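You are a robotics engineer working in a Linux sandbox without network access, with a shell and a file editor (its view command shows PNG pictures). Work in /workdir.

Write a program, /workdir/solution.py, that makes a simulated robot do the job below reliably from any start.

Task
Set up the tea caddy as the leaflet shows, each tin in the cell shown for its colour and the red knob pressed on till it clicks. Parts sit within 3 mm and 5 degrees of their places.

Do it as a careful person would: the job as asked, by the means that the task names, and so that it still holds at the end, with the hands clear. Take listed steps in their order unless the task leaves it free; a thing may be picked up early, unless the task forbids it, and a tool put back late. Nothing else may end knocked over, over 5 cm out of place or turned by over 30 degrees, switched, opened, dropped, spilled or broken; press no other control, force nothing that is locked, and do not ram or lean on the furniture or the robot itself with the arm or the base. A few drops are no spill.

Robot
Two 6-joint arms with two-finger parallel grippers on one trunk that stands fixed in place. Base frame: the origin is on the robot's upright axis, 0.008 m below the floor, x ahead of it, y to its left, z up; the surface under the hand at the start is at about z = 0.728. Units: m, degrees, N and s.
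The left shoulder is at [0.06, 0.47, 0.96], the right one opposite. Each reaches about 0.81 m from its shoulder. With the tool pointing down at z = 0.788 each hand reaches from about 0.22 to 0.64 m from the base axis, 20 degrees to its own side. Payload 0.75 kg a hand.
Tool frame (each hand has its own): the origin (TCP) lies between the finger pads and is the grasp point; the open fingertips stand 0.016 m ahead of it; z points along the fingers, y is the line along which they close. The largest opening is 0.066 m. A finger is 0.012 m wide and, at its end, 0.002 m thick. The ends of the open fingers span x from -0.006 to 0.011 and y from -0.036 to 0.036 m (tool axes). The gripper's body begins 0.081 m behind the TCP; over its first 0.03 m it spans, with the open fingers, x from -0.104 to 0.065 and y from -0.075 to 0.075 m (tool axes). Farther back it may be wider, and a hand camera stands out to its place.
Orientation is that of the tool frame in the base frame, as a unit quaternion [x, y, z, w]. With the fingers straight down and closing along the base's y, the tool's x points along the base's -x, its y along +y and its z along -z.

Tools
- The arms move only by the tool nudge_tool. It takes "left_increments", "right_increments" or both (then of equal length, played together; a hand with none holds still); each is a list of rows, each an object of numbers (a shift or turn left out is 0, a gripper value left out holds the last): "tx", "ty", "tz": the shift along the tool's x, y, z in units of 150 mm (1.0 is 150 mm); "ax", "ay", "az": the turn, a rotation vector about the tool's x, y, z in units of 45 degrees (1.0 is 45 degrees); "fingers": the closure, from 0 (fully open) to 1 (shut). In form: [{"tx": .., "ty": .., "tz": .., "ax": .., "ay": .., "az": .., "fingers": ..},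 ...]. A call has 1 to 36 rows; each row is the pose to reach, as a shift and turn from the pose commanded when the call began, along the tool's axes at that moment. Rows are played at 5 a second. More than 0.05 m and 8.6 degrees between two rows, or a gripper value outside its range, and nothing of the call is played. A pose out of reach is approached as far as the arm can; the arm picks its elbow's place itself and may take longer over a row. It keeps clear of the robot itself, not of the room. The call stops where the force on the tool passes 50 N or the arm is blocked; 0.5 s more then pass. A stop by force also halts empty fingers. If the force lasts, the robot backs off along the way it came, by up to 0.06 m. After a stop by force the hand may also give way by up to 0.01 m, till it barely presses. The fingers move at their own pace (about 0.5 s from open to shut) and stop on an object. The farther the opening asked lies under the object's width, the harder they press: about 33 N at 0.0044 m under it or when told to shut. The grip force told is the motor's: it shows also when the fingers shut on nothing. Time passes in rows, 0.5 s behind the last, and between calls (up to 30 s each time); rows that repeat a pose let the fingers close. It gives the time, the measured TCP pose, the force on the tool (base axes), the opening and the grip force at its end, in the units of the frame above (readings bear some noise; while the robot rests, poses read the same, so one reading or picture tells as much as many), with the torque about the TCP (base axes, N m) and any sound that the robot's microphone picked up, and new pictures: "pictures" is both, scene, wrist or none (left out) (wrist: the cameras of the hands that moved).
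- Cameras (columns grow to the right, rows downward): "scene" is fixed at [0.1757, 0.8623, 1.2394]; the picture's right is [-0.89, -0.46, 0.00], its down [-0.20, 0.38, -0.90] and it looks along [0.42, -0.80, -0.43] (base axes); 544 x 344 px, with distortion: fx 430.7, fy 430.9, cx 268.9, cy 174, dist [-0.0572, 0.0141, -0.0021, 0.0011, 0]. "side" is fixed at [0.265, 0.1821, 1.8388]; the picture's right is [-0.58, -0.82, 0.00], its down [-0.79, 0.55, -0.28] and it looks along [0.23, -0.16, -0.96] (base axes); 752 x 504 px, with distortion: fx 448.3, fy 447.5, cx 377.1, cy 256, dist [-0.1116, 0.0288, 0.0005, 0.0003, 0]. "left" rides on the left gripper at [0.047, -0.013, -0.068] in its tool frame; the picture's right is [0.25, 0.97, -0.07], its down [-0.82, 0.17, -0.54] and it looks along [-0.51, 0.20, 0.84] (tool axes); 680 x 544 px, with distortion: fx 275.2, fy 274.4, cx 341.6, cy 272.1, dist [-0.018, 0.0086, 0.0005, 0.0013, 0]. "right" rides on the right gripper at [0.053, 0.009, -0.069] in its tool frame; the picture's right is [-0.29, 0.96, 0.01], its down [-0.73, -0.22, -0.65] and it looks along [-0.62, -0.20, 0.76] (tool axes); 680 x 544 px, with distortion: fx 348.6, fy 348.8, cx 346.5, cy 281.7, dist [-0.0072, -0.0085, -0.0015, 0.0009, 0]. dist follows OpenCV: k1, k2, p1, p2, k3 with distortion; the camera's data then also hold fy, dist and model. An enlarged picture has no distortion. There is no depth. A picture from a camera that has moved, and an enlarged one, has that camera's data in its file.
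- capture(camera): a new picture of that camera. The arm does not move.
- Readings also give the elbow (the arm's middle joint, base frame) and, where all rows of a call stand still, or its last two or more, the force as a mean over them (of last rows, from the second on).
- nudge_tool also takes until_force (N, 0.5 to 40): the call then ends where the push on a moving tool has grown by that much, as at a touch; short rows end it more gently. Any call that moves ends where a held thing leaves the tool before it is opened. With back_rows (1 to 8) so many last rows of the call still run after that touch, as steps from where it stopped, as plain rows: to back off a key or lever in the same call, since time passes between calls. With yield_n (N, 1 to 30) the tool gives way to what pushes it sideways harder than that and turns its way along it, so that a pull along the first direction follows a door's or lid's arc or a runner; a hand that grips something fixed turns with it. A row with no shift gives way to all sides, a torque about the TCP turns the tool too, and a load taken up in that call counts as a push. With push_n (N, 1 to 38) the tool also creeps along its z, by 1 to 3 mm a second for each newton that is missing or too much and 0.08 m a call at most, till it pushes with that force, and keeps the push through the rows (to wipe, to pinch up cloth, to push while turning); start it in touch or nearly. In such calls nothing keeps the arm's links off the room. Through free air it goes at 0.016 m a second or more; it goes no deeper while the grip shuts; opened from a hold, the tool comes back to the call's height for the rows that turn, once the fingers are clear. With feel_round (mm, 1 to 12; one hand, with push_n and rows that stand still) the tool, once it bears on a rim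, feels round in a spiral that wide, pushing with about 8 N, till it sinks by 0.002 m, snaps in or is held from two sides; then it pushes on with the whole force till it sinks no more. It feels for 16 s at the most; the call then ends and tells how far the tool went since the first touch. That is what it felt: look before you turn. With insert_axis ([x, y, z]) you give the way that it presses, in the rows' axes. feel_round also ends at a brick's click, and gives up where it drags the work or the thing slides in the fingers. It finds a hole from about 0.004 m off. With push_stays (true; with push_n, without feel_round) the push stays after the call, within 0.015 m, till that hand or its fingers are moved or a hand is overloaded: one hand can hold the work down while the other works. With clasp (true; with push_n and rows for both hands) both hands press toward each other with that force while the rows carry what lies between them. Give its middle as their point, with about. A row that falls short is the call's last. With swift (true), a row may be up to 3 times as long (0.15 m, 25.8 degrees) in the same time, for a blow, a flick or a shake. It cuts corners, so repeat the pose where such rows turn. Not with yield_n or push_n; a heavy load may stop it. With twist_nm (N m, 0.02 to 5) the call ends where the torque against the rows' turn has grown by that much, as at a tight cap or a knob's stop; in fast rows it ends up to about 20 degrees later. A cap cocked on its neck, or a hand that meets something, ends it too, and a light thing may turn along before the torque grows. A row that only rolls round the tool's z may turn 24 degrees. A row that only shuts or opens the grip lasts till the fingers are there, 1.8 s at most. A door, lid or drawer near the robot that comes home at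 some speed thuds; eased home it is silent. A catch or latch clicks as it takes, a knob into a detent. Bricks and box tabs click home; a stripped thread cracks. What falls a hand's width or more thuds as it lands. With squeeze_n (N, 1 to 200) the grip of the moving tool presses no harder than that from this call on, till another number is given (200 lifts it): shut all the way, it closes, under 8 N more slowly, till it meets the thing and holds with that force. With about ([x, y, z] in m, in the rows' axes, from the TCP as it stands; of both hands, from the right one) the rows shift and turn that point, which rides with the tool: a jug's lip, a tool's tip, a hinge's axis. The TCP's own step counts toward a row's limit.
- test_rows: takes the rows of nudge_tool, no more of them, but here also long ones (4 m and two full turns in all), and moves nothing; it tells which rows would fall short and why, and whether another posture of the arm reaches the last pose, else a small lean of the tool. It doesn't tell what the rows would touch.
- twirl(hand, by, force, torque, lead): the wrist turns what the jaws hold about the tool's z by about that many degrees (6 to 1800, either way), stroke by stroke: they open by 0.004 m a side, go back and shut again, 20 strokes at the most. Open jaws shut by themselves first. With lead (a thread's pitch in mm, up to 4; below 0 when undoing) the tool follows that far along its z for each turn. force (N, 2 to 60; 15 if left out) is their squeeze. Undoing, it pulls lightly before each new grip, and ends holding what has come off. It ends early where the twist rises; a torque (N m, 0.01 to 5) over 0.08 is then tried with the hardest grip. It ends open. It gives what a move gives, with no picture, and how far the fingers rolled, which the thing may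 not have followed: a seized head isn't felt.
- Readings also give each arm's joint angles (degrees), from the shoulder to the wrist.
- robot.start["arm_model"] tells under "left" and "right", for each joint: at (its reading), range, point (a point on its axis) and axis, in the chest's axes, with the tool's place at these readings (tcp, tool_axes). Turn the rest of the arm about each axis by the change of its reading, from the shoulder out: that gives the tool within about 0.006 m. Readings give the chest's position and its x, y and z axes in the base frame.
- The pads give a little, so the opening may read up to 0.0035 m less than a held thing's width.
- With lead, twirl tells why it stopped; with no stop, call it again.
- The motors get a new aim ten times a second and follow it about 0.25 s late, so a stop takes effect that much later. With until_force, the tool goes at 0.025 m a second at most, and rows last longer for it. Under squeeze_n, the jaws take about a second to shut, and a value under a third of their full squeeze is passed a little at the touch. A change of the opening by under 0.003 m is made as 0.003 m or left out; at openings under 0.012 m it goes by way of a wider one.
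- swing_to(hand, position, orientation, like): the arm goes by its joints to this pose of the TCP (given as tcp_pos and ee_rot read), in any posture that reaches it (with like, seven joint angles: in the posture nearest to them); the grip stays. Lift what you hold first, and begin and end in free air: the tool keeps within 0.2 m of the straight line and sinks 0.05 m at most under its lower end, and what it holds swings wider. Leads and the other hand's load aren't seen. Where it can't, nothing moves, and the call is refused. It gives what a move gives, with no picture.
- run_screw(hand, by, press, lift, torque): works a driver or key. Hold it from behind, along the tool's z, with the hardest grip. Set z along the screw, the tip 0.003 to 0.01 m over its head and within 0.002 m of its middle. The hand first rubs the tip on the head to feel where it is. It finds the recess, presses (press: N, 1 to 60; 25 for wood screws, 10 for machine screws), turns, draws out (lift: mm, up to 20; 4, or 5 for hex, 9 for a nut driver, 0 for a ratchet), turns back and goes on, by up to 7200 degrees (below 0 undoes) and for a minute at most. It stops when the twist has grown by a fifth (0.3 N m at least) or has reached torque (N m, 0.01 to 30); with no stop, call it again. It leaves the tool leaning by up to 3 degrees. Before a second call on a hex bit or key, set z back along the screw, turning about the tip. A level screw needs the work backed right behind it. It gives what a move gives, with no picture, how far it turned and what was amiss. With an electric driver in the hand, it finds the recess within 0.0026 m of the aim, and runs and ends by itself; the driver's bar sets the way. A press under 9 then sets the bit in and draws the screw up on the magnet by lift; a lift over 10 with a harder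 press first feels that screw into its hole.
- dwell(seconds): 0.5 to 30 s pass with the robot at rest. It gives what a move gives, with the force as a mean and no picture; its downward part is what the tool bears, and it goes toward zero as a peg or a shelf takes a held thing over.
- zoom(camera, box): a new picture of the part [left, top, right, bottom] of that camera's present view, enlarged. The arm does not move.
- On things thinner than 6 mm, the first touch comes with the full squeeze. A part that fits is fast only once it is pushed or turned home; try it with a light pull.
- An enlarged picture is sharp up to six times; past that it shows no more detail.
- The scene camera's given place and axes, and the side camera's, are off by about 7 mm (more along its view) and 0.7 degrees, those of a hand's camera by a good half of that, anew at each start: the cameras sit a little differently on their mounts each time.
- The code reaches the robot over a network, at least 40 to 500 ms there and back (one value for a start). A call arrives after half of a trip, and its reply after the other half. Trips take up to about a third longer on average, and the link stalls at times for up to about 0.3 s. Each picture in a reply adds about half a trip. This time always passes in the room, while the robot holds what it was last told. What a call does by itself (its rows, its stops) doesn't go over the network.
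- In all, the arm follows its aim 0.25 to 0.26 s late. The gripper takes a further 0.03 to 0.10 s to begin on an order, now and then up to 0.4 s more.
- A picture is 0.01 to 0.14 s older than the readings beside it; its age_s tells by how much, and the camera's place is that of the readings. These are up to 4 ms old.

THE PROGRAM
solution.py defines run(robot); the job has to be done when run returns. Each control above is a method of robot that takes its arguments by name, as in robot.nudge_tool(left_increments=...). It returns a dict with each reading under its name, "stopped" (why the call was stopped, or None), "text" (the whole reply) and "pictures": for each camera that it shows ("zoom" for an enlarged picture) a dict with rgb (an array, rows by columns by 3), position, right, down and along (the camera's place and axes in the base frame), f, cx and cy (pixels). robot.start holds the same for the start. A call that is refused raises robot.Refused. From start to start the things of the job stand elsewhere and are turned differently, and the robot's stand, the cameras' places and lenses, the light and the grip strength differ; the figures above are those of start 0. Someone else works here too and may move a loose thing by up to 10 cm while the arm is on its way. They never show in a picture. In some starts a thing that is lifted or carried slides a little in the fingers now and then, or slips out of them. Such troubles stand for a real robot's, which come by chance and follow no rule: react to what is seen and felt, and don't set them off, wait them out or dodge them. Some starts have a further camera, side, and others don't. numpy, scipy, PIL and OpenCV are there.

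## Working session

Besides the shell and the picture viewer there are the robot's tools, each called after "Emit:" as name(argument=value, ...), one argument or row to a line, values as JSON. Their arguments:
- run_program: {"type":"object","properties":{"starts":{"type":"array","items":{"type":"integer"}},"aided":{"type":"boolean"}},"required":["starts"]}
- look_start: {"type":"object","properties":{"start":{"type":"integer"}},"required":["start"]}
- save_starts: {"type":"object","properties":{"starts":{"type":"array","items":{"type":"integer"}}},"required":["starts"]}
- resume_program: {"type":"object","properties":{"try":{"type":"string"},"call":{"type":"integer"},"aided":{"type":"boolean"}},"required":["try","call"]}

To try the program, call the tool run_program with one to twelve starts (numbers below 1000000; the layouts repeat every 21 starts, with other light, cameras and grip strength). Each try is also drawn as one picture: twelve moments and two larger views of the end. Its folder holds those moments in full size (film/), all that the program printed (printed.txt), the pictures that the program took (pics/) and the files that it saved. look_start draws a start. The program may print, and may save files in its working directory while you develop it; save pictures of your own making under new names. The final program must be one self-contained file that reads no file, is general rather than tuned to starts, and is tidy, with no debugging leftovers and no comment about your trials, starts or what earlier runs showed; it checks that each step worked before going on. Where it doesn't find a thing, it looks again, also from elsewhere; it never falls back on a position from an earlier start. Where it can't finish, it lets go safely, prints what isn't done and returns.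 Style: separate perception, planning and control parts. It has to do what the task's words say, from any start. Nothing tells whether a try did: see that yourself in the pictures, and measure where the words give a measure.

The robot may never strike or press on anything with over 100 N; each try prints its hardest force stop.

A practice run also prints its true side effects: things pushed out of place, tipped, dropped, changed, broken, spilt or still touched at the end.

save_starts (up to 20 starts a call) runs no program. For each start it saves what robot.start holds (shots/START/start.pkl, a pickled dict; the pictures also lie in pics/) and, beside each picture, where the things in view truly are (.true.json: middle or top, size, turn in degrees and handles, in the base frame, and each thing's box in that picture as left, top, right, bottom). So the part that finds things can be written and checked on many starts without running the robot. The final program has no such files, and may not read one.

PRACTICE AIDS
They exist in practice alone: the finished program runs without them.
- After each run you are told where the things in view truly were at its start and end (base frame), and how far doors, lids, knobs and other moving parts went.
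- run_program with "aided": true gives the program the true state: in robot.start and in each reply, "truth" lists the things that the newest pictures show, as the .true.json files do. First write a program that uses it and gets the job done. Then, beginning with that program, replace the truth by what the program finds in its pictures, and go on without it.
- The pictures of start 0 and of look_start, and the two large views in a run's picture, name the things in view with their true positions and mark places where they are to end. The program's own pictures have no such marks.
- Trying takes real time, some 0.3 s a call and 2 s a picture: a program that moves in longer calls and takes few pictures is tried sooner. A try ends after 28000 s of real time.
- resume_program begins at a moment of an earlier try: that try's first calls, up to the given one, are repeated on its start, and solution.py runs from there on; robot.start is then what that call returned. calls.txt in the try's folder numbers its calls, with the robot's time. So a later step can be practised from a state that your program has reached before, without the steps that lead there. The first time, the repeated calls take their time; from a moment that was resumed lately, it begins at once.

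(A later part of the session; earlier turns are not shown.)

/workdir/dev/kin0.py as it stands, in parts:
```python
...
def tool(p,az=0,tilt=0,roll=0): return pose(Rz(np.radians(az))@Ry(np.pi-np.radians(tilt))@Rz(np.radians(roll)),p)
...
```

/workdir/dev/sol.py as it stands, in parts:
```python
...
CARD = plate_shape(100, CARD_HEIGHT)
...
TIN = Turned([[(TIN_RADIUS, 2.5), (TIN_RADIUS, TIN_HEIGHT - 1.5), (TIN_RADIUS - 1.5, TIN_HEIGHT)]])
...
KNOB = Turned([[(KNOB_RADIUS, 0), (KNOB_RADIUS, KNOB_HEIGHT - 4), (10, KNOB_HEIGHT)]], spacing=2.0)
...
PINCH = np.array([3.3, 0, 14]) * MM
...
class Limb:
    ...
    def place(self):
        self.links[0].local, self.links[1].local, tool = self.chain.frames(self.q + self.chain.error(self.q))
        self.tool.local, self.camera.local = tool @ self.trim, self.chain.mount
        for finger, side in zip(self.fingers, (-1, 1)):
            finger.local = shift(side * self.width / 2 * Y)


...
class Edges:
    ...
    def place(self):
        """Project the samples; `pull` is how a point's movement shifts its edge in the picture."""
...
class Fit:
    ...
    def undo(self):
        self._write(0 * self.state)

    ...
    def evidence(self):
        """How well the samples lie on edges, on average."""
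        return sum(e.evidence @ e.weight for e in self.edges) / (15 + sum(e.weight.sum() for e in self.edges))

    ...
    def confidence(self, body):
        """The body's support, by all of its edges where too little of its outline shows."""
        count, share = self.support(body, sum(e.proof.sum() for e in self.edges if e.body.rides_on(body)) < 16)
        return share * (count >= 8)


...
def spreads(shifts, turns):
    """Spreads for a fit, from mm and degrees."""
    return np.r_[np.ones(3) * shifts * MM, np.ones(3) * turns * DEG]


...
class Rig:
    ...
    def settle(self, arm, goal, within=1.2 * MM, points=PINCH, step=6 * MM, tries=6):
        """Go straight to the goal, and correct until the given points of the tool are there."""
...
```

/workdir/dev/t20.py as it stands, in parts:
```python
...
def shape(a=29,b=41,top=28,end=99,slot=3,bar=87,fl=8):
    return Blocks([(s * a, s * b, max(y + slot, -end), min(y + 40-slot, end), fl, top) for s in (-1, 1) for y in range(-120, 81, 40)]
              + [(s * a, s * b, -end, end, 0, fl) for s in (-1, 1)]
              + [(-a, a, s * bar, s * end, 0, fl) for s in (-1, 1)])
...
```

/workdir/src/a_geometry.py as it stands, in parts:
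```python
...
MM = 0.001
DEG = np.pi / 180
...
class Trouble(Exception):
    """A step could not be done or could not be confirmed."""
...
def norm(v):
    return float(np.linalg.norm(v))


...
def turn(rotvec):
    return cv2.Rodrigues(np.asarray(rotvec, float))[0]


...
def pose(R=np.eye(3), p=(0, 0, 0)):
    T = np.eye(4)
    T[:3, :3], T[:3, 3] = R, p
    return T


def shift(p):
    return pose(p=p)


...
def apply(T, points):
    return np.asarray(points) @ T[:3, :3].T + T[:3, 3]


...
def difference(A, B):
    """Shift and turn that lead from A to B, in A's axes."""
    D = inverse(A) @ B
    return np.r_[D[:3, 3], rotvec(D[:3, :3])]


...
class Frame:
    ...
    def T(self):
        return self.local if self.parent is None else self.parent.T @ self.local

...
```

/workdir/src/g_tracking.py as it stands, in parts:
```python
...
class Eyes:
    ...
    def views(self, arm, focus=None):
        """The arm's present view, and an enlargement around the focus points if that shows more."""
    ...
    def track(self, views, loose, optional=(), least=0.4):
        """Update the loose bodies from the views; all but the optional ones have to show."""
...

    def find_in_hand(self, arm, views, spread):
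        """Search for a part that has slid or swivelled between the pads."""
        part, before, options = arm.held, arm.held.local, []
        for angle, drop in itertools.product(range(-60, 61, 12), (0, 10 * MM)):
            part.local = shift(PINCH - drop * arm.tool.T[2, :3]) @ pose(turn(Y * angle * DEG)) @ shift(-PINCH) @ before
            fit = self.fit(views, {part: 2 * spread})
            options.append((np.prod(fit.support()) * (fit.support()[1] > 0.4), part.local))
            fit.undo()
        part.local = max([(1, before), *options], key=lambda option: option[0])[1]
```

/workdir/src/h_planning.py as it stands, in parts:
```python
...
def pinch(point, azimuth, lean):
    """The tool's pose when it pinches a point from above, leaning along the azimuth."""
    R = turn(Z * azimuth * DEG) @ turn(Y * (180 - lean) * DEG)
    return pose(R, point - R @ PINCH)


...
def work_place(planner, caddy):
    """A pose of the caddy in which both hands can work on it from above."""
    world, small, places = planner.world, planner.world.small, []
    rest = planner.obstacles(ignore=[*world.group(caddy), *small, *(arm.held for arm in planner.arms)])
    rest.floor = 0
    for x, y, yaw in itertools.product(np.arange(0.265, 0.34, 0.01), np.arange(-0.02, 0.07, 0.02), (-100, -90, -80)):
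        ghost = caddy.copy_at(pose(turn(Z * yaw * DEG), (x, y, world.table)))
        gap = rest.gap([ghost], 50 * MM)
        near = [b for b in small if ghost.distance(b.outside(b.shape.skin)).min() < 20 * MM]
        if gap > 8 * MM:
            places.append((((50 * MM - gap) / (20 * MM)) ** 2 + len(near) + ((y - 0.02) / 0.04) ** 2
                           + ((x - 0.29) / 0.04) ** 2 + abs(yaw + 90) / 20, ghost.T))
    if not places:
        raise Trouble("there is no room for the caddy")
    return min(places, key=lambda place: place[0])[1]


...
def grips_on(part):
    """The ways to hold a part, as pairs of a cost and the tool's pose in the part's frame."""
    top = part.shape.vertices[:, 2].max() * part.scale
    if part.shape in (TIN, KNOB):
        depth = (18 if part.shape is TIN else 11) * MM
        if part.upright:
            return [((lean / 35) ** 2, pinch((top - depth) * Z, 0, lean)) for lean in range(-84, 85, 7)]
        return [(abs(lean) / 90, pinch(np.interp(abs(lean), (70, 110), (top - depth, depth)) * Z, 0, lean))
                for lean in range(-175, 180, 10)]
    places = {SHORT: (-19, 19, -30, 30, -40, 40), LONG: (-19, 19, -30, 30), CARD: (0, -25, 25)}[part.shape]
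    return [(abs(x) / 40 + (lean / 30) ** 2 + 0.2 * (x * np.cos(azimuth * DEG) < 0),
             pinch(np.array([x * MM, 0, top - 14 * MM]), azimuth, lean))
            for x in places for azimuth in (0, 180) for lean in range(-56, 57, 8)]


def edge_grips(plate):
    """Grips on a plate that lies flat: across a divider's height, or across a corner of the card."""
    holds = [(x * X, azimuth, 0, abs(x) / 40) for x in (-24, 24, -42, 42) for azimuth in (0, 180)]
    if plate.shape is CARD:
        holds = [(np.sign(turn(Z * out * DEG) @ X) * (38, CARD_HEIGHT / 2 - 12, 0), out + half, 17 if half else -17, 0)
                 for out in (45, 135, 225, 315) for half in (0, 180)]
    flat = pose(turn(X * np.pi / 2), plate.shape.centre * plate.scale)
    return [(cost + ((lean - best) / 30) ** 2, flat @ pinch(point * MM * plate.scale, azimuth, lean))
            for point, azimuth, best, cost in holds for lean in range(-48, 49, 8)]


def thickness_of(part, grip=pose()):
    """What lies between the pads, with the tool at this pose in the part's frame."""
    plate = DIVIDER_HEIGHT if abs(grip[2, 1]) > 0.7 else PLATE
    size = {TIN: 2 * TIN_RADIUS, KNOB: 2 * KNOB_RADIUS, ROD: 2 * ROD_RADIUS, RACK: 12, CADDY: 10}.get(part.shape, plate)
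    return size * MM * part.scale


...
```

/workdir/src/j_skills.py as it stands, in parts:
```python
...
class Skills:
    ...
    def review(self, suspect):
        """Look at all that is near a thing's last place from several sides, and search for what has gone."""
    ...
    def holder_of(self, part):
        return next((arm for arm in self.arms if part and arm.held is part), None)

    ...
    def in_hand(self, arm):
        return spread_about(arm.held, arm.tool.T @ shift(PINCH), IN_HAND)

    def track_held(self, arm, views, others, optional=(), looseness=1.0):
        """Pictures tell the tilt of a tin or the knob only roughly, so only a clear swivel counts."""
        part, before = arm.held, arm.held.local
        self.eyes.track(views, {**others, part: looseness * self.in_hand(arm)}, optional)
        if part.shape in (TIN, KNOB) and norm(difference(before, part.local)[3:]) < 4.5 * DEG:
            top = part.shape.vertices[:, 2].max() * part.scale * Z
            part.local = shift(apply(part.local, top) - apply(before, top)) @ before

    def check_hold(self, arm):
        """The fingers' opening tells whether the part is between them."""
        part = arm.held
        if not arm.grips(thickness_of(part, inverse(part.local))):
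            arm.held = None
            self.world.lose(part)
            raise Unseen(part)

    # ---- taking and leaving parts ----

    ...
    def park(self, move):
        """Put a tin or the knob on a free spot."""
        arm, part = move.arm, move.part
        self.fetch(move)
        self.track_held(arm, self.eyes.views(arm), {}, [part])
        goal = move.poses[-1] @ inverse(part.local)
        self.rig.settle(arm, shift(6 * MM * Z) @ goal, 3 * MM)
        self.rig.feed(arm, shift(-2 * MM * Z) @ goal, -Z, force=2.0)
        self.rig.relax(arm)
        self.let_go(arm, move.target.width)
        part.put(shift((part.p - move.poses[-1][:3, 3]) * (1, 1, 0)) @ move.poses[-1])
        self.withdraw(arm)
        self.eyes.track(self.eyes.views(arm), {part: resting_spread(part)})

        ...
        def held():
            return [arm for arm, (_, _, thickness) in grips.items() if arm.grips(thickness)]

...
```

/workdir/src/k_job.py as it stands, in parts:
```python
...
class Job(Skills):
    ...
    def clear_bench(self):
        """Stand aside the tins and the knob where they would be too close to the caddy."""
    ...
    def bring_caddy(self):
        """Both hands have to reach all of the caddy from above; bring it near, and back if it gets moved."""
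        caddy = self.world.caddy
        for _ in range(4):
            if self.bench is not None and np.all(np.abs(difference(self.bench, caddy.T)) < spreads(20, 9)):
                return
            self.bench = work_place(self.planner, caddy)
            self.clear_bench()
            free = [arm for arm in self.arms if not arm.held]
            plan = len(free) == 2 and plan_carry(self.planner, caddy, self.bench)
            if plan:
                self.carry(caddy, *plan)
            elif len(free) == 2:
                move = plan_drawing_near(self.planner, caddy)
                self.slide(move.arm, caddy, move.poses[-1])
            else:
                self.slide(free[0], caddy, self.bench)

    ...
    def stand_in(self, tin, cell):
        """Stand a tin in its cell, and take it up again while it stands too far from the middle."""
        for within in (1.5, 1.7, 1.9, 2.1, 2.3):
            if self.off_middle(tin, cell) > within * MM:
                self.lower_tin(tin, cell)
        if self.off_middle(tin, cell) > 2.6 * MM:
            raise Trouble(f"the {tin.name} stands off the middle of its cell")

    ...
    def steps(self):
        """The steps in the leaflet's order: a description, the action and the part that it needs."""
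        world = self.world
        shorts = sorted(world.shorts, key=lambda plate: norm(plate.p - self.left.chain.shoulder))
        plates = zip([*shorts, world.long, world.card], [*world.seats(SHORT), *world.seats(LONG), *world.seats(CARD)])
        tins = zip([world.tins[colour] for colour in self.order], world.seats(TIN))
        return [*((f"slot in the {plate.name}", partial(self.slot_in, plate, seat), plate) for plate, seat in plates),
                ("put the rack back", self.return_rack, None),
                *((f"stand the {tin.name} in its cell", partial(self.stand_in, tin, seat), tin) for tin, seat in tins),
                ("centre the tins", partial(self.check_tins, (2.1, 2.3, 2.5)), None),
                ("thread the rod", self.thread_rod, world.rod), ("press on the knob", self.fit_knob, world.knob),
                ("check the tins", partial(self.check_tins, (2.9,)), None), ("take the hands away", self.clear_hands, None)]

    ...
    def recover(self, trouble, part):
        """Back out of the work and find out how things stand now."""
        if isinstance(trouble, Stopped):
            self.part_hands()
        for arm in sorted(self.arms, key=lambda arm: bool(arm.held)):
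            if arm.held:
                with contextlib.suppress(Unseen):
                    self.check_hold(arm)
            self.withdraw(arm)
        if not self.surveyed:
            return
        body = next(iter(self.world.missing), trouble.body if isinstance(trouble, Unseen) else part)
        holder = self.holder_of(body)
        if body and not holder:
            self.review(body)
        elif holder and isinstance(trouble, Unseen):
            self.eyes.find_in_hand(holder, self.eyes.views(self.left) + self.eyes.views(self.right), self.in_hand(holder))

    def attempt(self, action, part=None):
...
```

View /workdir/v/a.jpg

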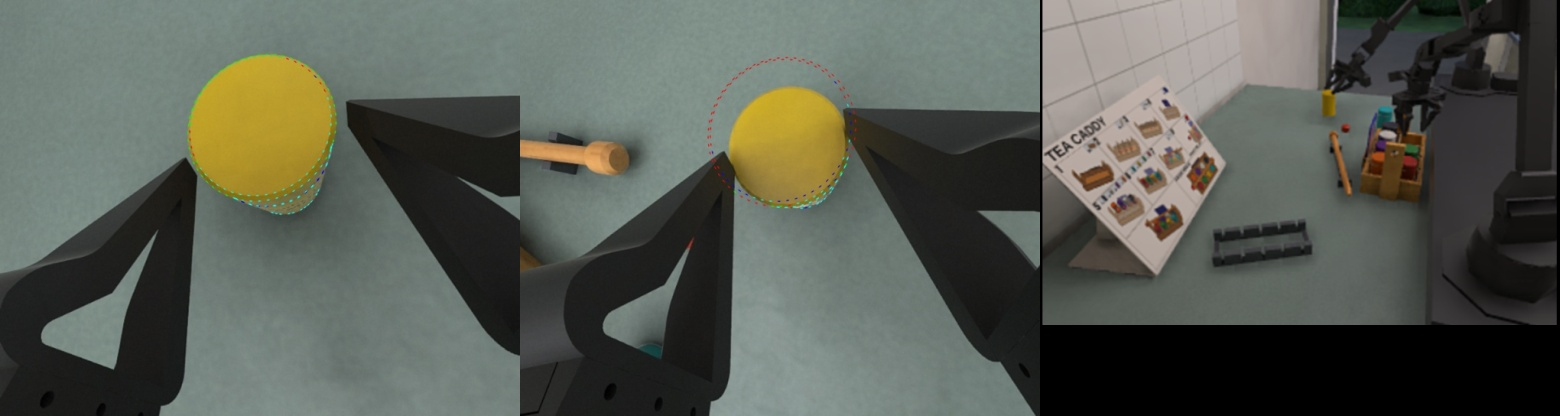

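View /workdir/v/b.jpg

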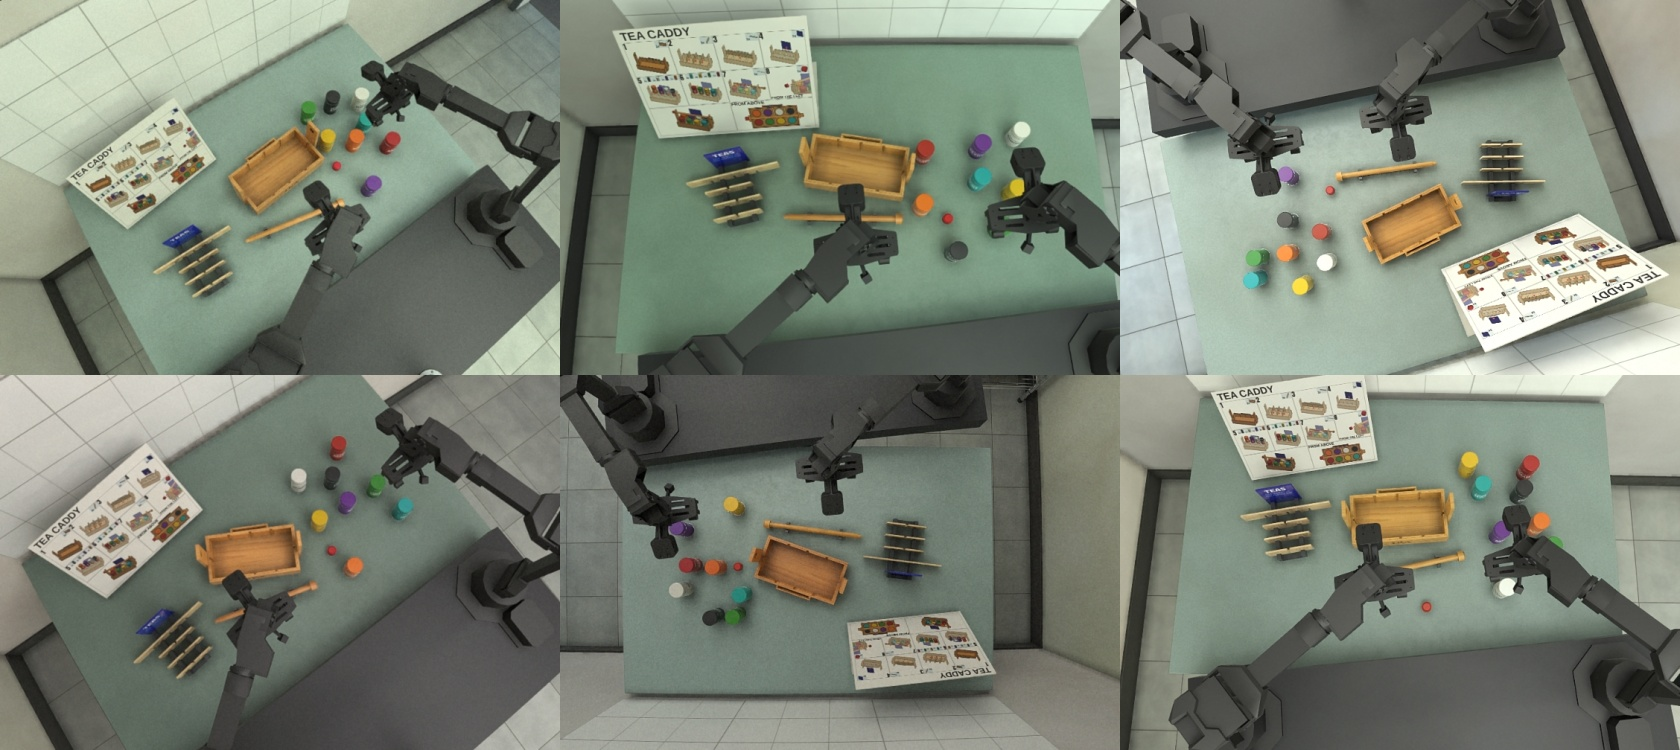

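```bash
cd /workdir
PYTHONPATH=. python3 - <<'E'
from dev.ed import *
cut('src/h_planning.py','def edge_grips','def thickness_of','''def edge_grips(plate):
    """Grips across the height of a divider that lies flat."""
    return [(abs(x) / 40 + (lean / 30) ** 2, pose(turn(X * np.pi / 2), (plate.shape.centre + x * MM * X) * plate.scale)
             @ pinch(np.zeros(3), azimuth, lean))
            for x in (-24, 24, -42, 42) for azimuth in (0, 180) for lean in range(-48, 49, 8) if plate.shape is not CARD]


''')
cut('src/g_tracking.py','    def find_in_hand',None,'''    def find_in_hand(self, arm, views, spread):
        """Search for a part that has slid or swivelled between the pads; only a clearly better pose is taken."""
        def trial(angle, drop):
            part.local = shift(PINCH - drop * MM * arm.tool.T[2, :3]) @ pose(turn(Y * angle * DEG)) @ shift(-PINCH) @ before
            fit = self.fit(views, {part: 2 * spread})
            found = part.local
            fit.undo()
            return fit, found

        part, before = arm.held, arm.held.local
        options = [(1.2 * trial(0, 0)[0].evidence(), before)]
        for fit, found in itertools.starmap(trial, itertools.product(range(-60, 61, 12), (0, 8, 16))):
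            options.append((fit.evidence() * (fit.confidence(part) > 0.45), found))
        part.local = max(options, key=lambda option: option[0])[1]
''')
cut('src/j_skills.py','    def track_held','    def check_hold','''    def track_held(self, arm, views, others, optional=(), looseness=1.0):
        """Update the held part's pose in the hand, and the poses of the other bodies."""
        part, before = arm.held, arm.held.local
        try:
            self.eyes.track(views, {**others, part: looseness * self.in_hand(arm)}, set(optional) - {part})
        except Unseen as trouble:
            if trouble.body is part:
                self.eyes.find_in_hand(arm, views, self.in_hand(arm))
            self.eyes.track(views, {**others, part: looseness * self.in_hand(arm)}, optional)
        swivel = norm(difference(before, part.local)[3:])
        if swivel > 10 * DEG:
            raise Trouble(f"the {part.name} has swivelled in the fingers")
        if part.shape in (TIN, KNOB) and swivel < 4.5 * DEG:   # pictures tell their tilt only roughly
            top = part.shape.vertices[:, 2].max() * part.scale * Z
            part.local = shift(apply(part.local, top) - apply(before, top)) @ before

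''')
sub('src/k_job.py','''        holder = self.holder_of(body)
        if body and not holder:
            self.review(body)
        elif holder and isinstance(trouble, Unseen):
            self.eyes.find_in_hand(holder, self.eyes.views(self.left) + self.eyes.views(self.right), self.in_hand(holder))
''','''        if body and not self.holder_of(body):
            self.review(body)
''')
sub('src/j_skills.py','self.rig.settle(arm, shift(6 * MM * Z) @ goal, 3 * MM)','self.rig.settle(arm, shift(14 * MM * Z) @ goal, 3 * MM)')
sub('src/k_job.py','for within in (1.5, 1.7, 1.9, 2.1, 2.3):','for within in (1.3, 1.5, 1.7, 1.9, 2.2):')
sub('src/k_job.py','(2.1, 2.3, 2.5)','(1.8, 2.1, 2.4)')
sub('src/h_planning.py','''    if not places:
        raise Trouble("there is no room for the caddy")
    return min(places, key=lambda place: place[0])[1]''','''    return min(places, key=lambda place: place[0], default=(0, caddy.T))[1]''')
sub('src/h_planning.py','''    """A pose of the caddy in which both hands can work on it from above."""''','''    """A pose of the caddy in which both hands can work on it from above; its present one if there is no room."""''')
cut('src/k_job.py','        caddy = self.world.caddy\n        for _ in range(4):\n            if self.bench is not None','            self.clear_bench()','''        def on_bench():
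            return self.bench is not None and np.all(np.abs(difference(self.bench, caddy.T)) < spreads(20, 9))

        caddy = self.world.caddy
        for _ in range(4):
            if not on_bench():
                self.bench = work_place(self.planner, caddy)
            if on_bench():
                return
''')
sub('src/h_planning.py','''            return [((lean / 35) ** 2, pinch((top - depth) * Z, 0, lean)) for lean in range(-84, 85, 7)]
''','''            outermost = [(6.5, pinch((top - 0.7 * depth) * Z - np.sign(lean) * thickness_of(part) / 6 * X, 0, lean))
                         for lean in (-91, -84, -70, -63, 63, 70, 84, 91)]
            return [((lean / 35) ** 2, pinch((top - depth) * Z, 0, lean)) for lean in range(-84, 85, 7)] + outermost
''')
E
python3 build.py; python3 - <<'E'
import cv2,numpy as np,glob
a=cv2.imread('runs/032_start7/fit_0081.jpg'); b=cv2.imread('runs/032_start7/fit_0093.jpg')[:,-680:]; c=cv2.imread('runs/032_start18/fit_0166.jpg')
cv2.imwrite('v/a.jpg',np.hstack([x[:500] for x in (a,b,c)]))
E
cat src/b_shapes.py | sed -n 16,174p; sed -n 1,114p src/a_geometry.py
```

```text
2824 lines

def hull_planes(points):
    return np.unique(np.round(ConvexHull(points).equations, 7), axis=0)


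def corners(lo, hi):
    return np.array(list(itertools.product(*zip(lo, hi))), float)


def skin_points(vertices, spacing=12 * MM):
    """Points along the edges and face diagonals of a convex solid, with its corners."""
    pairs = {tuple(sorted(pair)) for face in ConvexHull(vertices).simplices for pair in itertools.combinations(face, 2)}
    points = np.vstack([np.linspace(vertices[a], vertices[b], int(2 * norm(vertices[a] - vertices[b]) / spacing) + 2)
                        for a, b in pairs])
    points = points[np.argsort(-np.linalg.norm((points - vertices.mean(0)) / np.ptp(vertices, axis=0), axis=1))]
    return np.vstack([vertices, points[np.unique(points // spacing, axis=0, return_index=True)[1]]])


class Shape:
    """Convex solids for occlusion and clearance, and edge samples for fitting.

    An edge sample is a point, the edge's direction there and a direction out of the material.
    """

    def __init__(self, solids, lines=()):
        self.solids = [np.asarray(s, float) * MM for s in solids]
        planes = [hull_planes(s) for s in self.solids]
        most = max(map(len, planes))
        self.planes = np.array([np.resize(p, (most, 4)) for p in planes], np.float32).transpose(1, 0, 2)
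        self.vertices = np.vstack(self.solids)
        self.centre = (self.vertices.min(0) + self.vertices.max(0)) / 2
        self.radius = np.linalg.norm(self.vertices - self.centre, axis=1).max()
        self.skin = np.vstack([skin_points(s) for s in self.solids])
        first, samples = self.solids[0], []
        for a, b in lines:
            faces = planes[0][np.abs(planes[0] @ np.r_[(first[a] + first[b]) / 2, 1]) < 1e-6]
            samples += [(p, unit(first[b] - first[a]), unit(faces[:, :3].sum(0)))
                        for p in np.linspace(first[a], first[b], int(norm(first[b] - first[a]) / MM) + 2)[1:-1]]
        self.edges, self.paint = np.reshape(samples, (-1, 3, 3)), np.zeros((0, 3, 3))

    def edge_samples(self, eye):
        return self.edges

    def distance(self, points):
        """A lower bound of each point's distance from the shape; below 0 inside."""
        return (self.planes[..., :3] @ points.T.astype(np.float32) + self.planes[..., 3:]).max(0).min(0)

    def hit(self, eye, rays):
        """How far along each ray the shape is first met (inf if never)."""
        slope = self.planes[..., :3] @ rays.T.astype(np.float32)
        slope[slope == 0] = 1e-12
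        t = -(self.planes[..., :3] @ eye.astype(np.float32) + self.planes[..., 3])[..., None] / slope
        enter = np.where(slope < 0, t, 0).max(0)
        leave = np.where(slope > 0, t, np.inf).min(0)
        return np.where(enter < leave, enter, np.inf).min(0)


class Blocks(Shape):
    """A union of boxes, each given as (x0, x1, y0, y1, z0, z1)."""

    def __init__(self, boxes, spacing=3.0):
        boxes = [(np.minimum(b[0::2], b[1::2]), np.maximum(b[0::2], b[1::2])) for b in boxes]
        super().__init__([corners(lo, hi) for lo, hi in boxes])
        samples = []
        for (lo, hi), a, su, sv in itertools.product(boxes, range(3), (-1, 1), (-1, 1)):
            along, u, v = np.eye(3)[a], su * np.eye(3)[a - 1], sv * np.eye(3)[a - 2]
            half = (hi - lo) / 2
            count = max(1, int((2 * half[a] - 3) / spacing))
            steps = (np.arange(count) - (count - 1) / 2) * spacing
            points = ((lo + hi) / 2 + half * (u + v) + np.outer(steps, along)) * MM
            free = np.all([self.distance(points + 0.1 * MM * d) > 0 for d in (u + v, u - v, v - u)], axis=0)
            samples += [(p, along, unit(u + v)) for p in points[free]]
        self.edges = np.array(samples)

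    def add_hole(self, centre, radius):
        """Add the rim of a hole that runs along x."""
        angle = np.linspace(0, 2 * np.pi, 24, endpoint=False)[:, None]
        radial = np.cos(angle) * Y + np.sin(angle) * Z
        rim = (np.asarray(centre) + radius * radial) * MM
        face = X if self.distance(rim[:1] + 0.1 * MM * X)[0] > 0 else -X
        self.edges = np.vstack([self.edges, np.stack([rim, np.cross(X, radial), unit(face - radial)], 1)])


class Turned(Shape):
    """A body of revolution about z; each section is a convex profile of (radius, z) points."""

    def __init__(self, sections, spacing=3.0):
        angle = np.linspace(0, 2 * np.pi, 16, endpoint=False)
        super().__init__([[(r * np.cos(a), r * np.sin(a), z) for r, z in s for a in angle] for s in sections])
        self.sections, self.spacing = [np.array(s) * MM for s in sections], spacing * MM

    def add_band(self, radius, low, high):
        """Add the two borders of a bright band."""
        angle = np.linspace(0, 2 * np.pi, 48, endpoint=False)[:, None]
        radial = np.cos(angle) * X + np.sin(angle) * Y
        self.paint = np.vstack([np.stack([(radius * radial + z * Z) * MM, np.cross(Z, radial), 0 * radial + toward], 1)
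                                for z, toward in ((low, Z), (high, -Z))])

    def add_bore(self, radius):
        """Add the rim of a bore in the underside."""
        angle = np.linspace(0, 2 * np.pi, 24, endpoint=False)[:, None]
        radial = np.cos(angle) * X + np.sin(angle) * Y
        self.edges = np.stack([radius * MM * radial, np.cross(Z, radial), unit(-Z - radial)], 1)

    def edge_samples(self, eye):
        samples = [self.edges]
        for profile in self.sections:
            steps = np.diff(np.vstack([(0, profile[0, 1]), profile, (0, profile[-1, 1])]), axis=0)
            normals = unit(np.c_[steps[:, 1], -steps[:, 0]])
            for k, (r, z) in enumerate(profile):
                angle = np.linspace(0, 2 * np.pi, int(2 * np.pi * r / self.spacing) + 6, endpoint=False)[:, None]
                radial = np.cos(angle) * X + np.sin(angle) * Y
                points = r * radial + z * Z
                below, above = (n[0] * radial + n[1] * Z for n in normals[k:k + 2])
                seen = (((eye - points) * below).sum(1) > 0) | (((eye - points) * above).sum(1) > 0)
                samples.append(np.stack([points, np.cross(Z, radial), unit(below + above)], 1)[seen])
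            for (r, z0), (r1, z1) in zip(profile, profile[1:]):
                if r == r1 and norm(eye[:2]) > 1.02 * r:
                    for side in (-1, 1):
                        out = turn(Z * (np.arctan2(eye[1], eye[0]) + side * np.arccos(r / norm(eye[:2])))) @ X
                        heights = np.arange(z0 + self.spacing / 2, z1, self.spacing)
                        samples.append(np.reshape([(r * out + z * Z, Z, out) for z in heights], (-1, 3, 3)))
        return np.vstack(samples)


class Body(Frame):
    def __init__(self, name, shape, colour, local, scale=1.0, parent=None):
        super().__init__(local, parent)
        self.name, self.shape, self.colour, self.scale = name, shape, colour, scale
        self.lost = False

    @property
    def upright(self):
        return self.T[2, 2] > 0.9

    @property
    def middle(self):
        return self.outside(self.shape.centre)

    def flipped(self, T):
        """The pose T with the body turned upside down about its middle."""
        middle = shift(self.shape.centre * self.scale)
        return T @ middle @ pose(turn(X * np.pi)) @ inverse(middle)

    def copy_at(self, local, parent=None):
        return Body(self.name, self.shape, self.colour, local, self.scale, parent)

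    def at(self, x, y, z):
        """The point with these nominal coordinates (mm), in the base frame."""
        return apply(self.T, np.array([x, y, z]) * MM * self.scale)

    def outside(self, points):
        return apply(self.T, np.asarray(points) * self.scale)

    def inside(self, points):
        return apply(inverse(self.T), points) / self.scale

    def distance(self, points):
        return self.shape.distance(self.inside(points)) * self.scale
import contextlib
import itertools
import os
from functools import cache, partial

os.environ.setdefault("OPENBLAS_NUM_THREADS", "1")

import cv2
import numpy as np
from scipy.ndimage import gaussian_filter
from scipy.optimize import least_squares, linear_sum_assignment
from scipy.spatial import ConvexHull
from scipy.spatial.transform import Rotation

cv2.setNumThreads(1)

MM = 0.001
DEG = np.pi / 180
TABLE_GUESS = 0.725   # only where the search begins; the height is measured
X, Y, Z = np.eye(3)


class Trouble(Exception):
    """A step could not be done or could not be confirmed."""


# =============================================================================
# Geometry
# =============================================================================

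def norm(v):
    return float(np.linalg.norm(v))


def unit(v):
    return v / (np.linalg.norm(v, axis=-1, keepdims=True) + 1e-12)


def turn(rotvec):
    return cv2.Rodrigues(np.asarray(rotvec, float))[0]


def rotvec(R):
    return Rotation.from_matrix(R).as_rotvec()


def pose(R=np.eye(3), p=(0, 0, 0)):
    T = np.eye(4)
    T[:3, :3], T[:3, 3] = R, p
    return T


def shift(p):
    return pose(p=p)


def inverse(T):
    return pose(T[:3, :3].T, -T[:3, :3].T @ T[:3, 3])


def apply(T, points):
    return np.asarray(points) @ T[:3, :3].T + T[:3, 3]


def twist(xi):
    """The pose for a shift xi[:3] and a turn xi[3:]."""
    return pose(turn(xi[3:]), xi[:3])


def difference(A, B):
    """Shift and turn that lead from A to B, in A's axes."""
    D = inverse(A) @ B
    return np.r_[D[:3, 3], rotvec(D[:3, :3])]


def between(A, B, share):
    return A @ twist(share * difference(A, B))


def steps_between(A, B, step):
    """Poses on the straight way from A to B, at most a step and four degrees apart."""
    way = difference(A, B)
    count = int(max(norm(way[:3]) / step, norm(way[3:]) / (4 * DEG))) + 1
    return [between(A, B, k / count) for k in range(1, count + 1)]


def yaw_of(T):
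    return float(np.arctan2(T[1, 0], T[0, 0]))


def wrap(angle):
    return (angle + np.pi) % (2 * np.pi) - np.pi


class Frame:
    """A pose that rides on a parent frame, or stands in the base frame."""

    def __init__(self, local, parent=None):
        self.local, self.parent = local, parent

    @property
    def T(self):
        return self.local if self.parent is None else self.parent.T @ self.local

    @property
    def p(self):
        return self.T[:3, 3]

    def put(self, T, parent=None):
        self.parent = parent
        self.local = T if parent is None else inverse(parent.T) @ T

    def rides_on(self, other):
        return self is other or (self.parent is not None and self.parent.rides_on(other))
```

View /workdir/v/a.jpg

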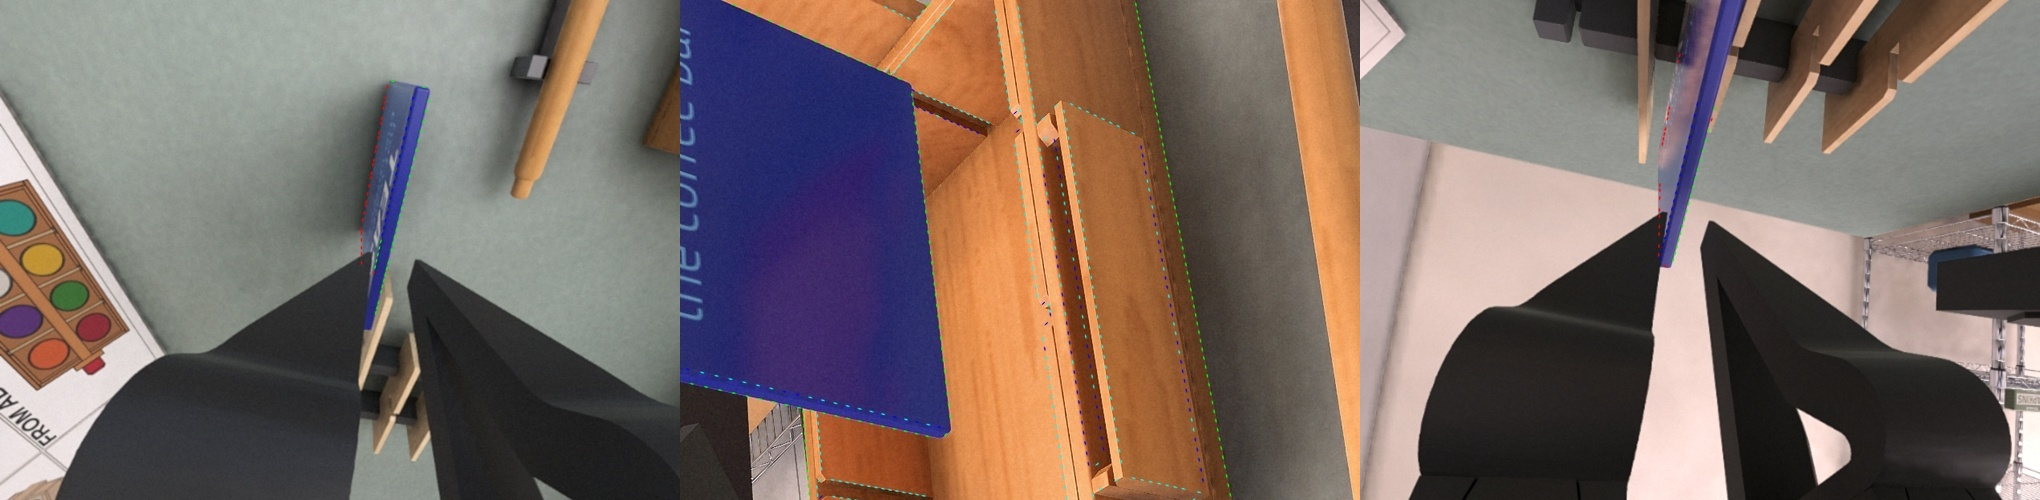

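```bash
cd /workdir && wc -l src/*.py && cat dev/plan.json
```

```text
   114 src/a_geometry.py
   174 src/b_shapes.py
    72 src/c_parts.py
   104 src/d_kinematics.py
    90 src/d_world.py
   244 src/e_vision.py
   336 src/f_finding.py
    97 src/g_calibration.py
   116 src/g_tracking.py
   516 src/h_planning.py
   198 src/i_control.py
   278 src/j_skills.py
   485 src/k_job.py
  2824 total
{"18": {"drop": [["card", "travel", 0.45]], "steps": [5]}, "10": {"drop": [["card", "travel", 0.45]], "steps": [5]}, "7": {"drop": [["card", "travel", 0.45]], "steps": [5]}}
```

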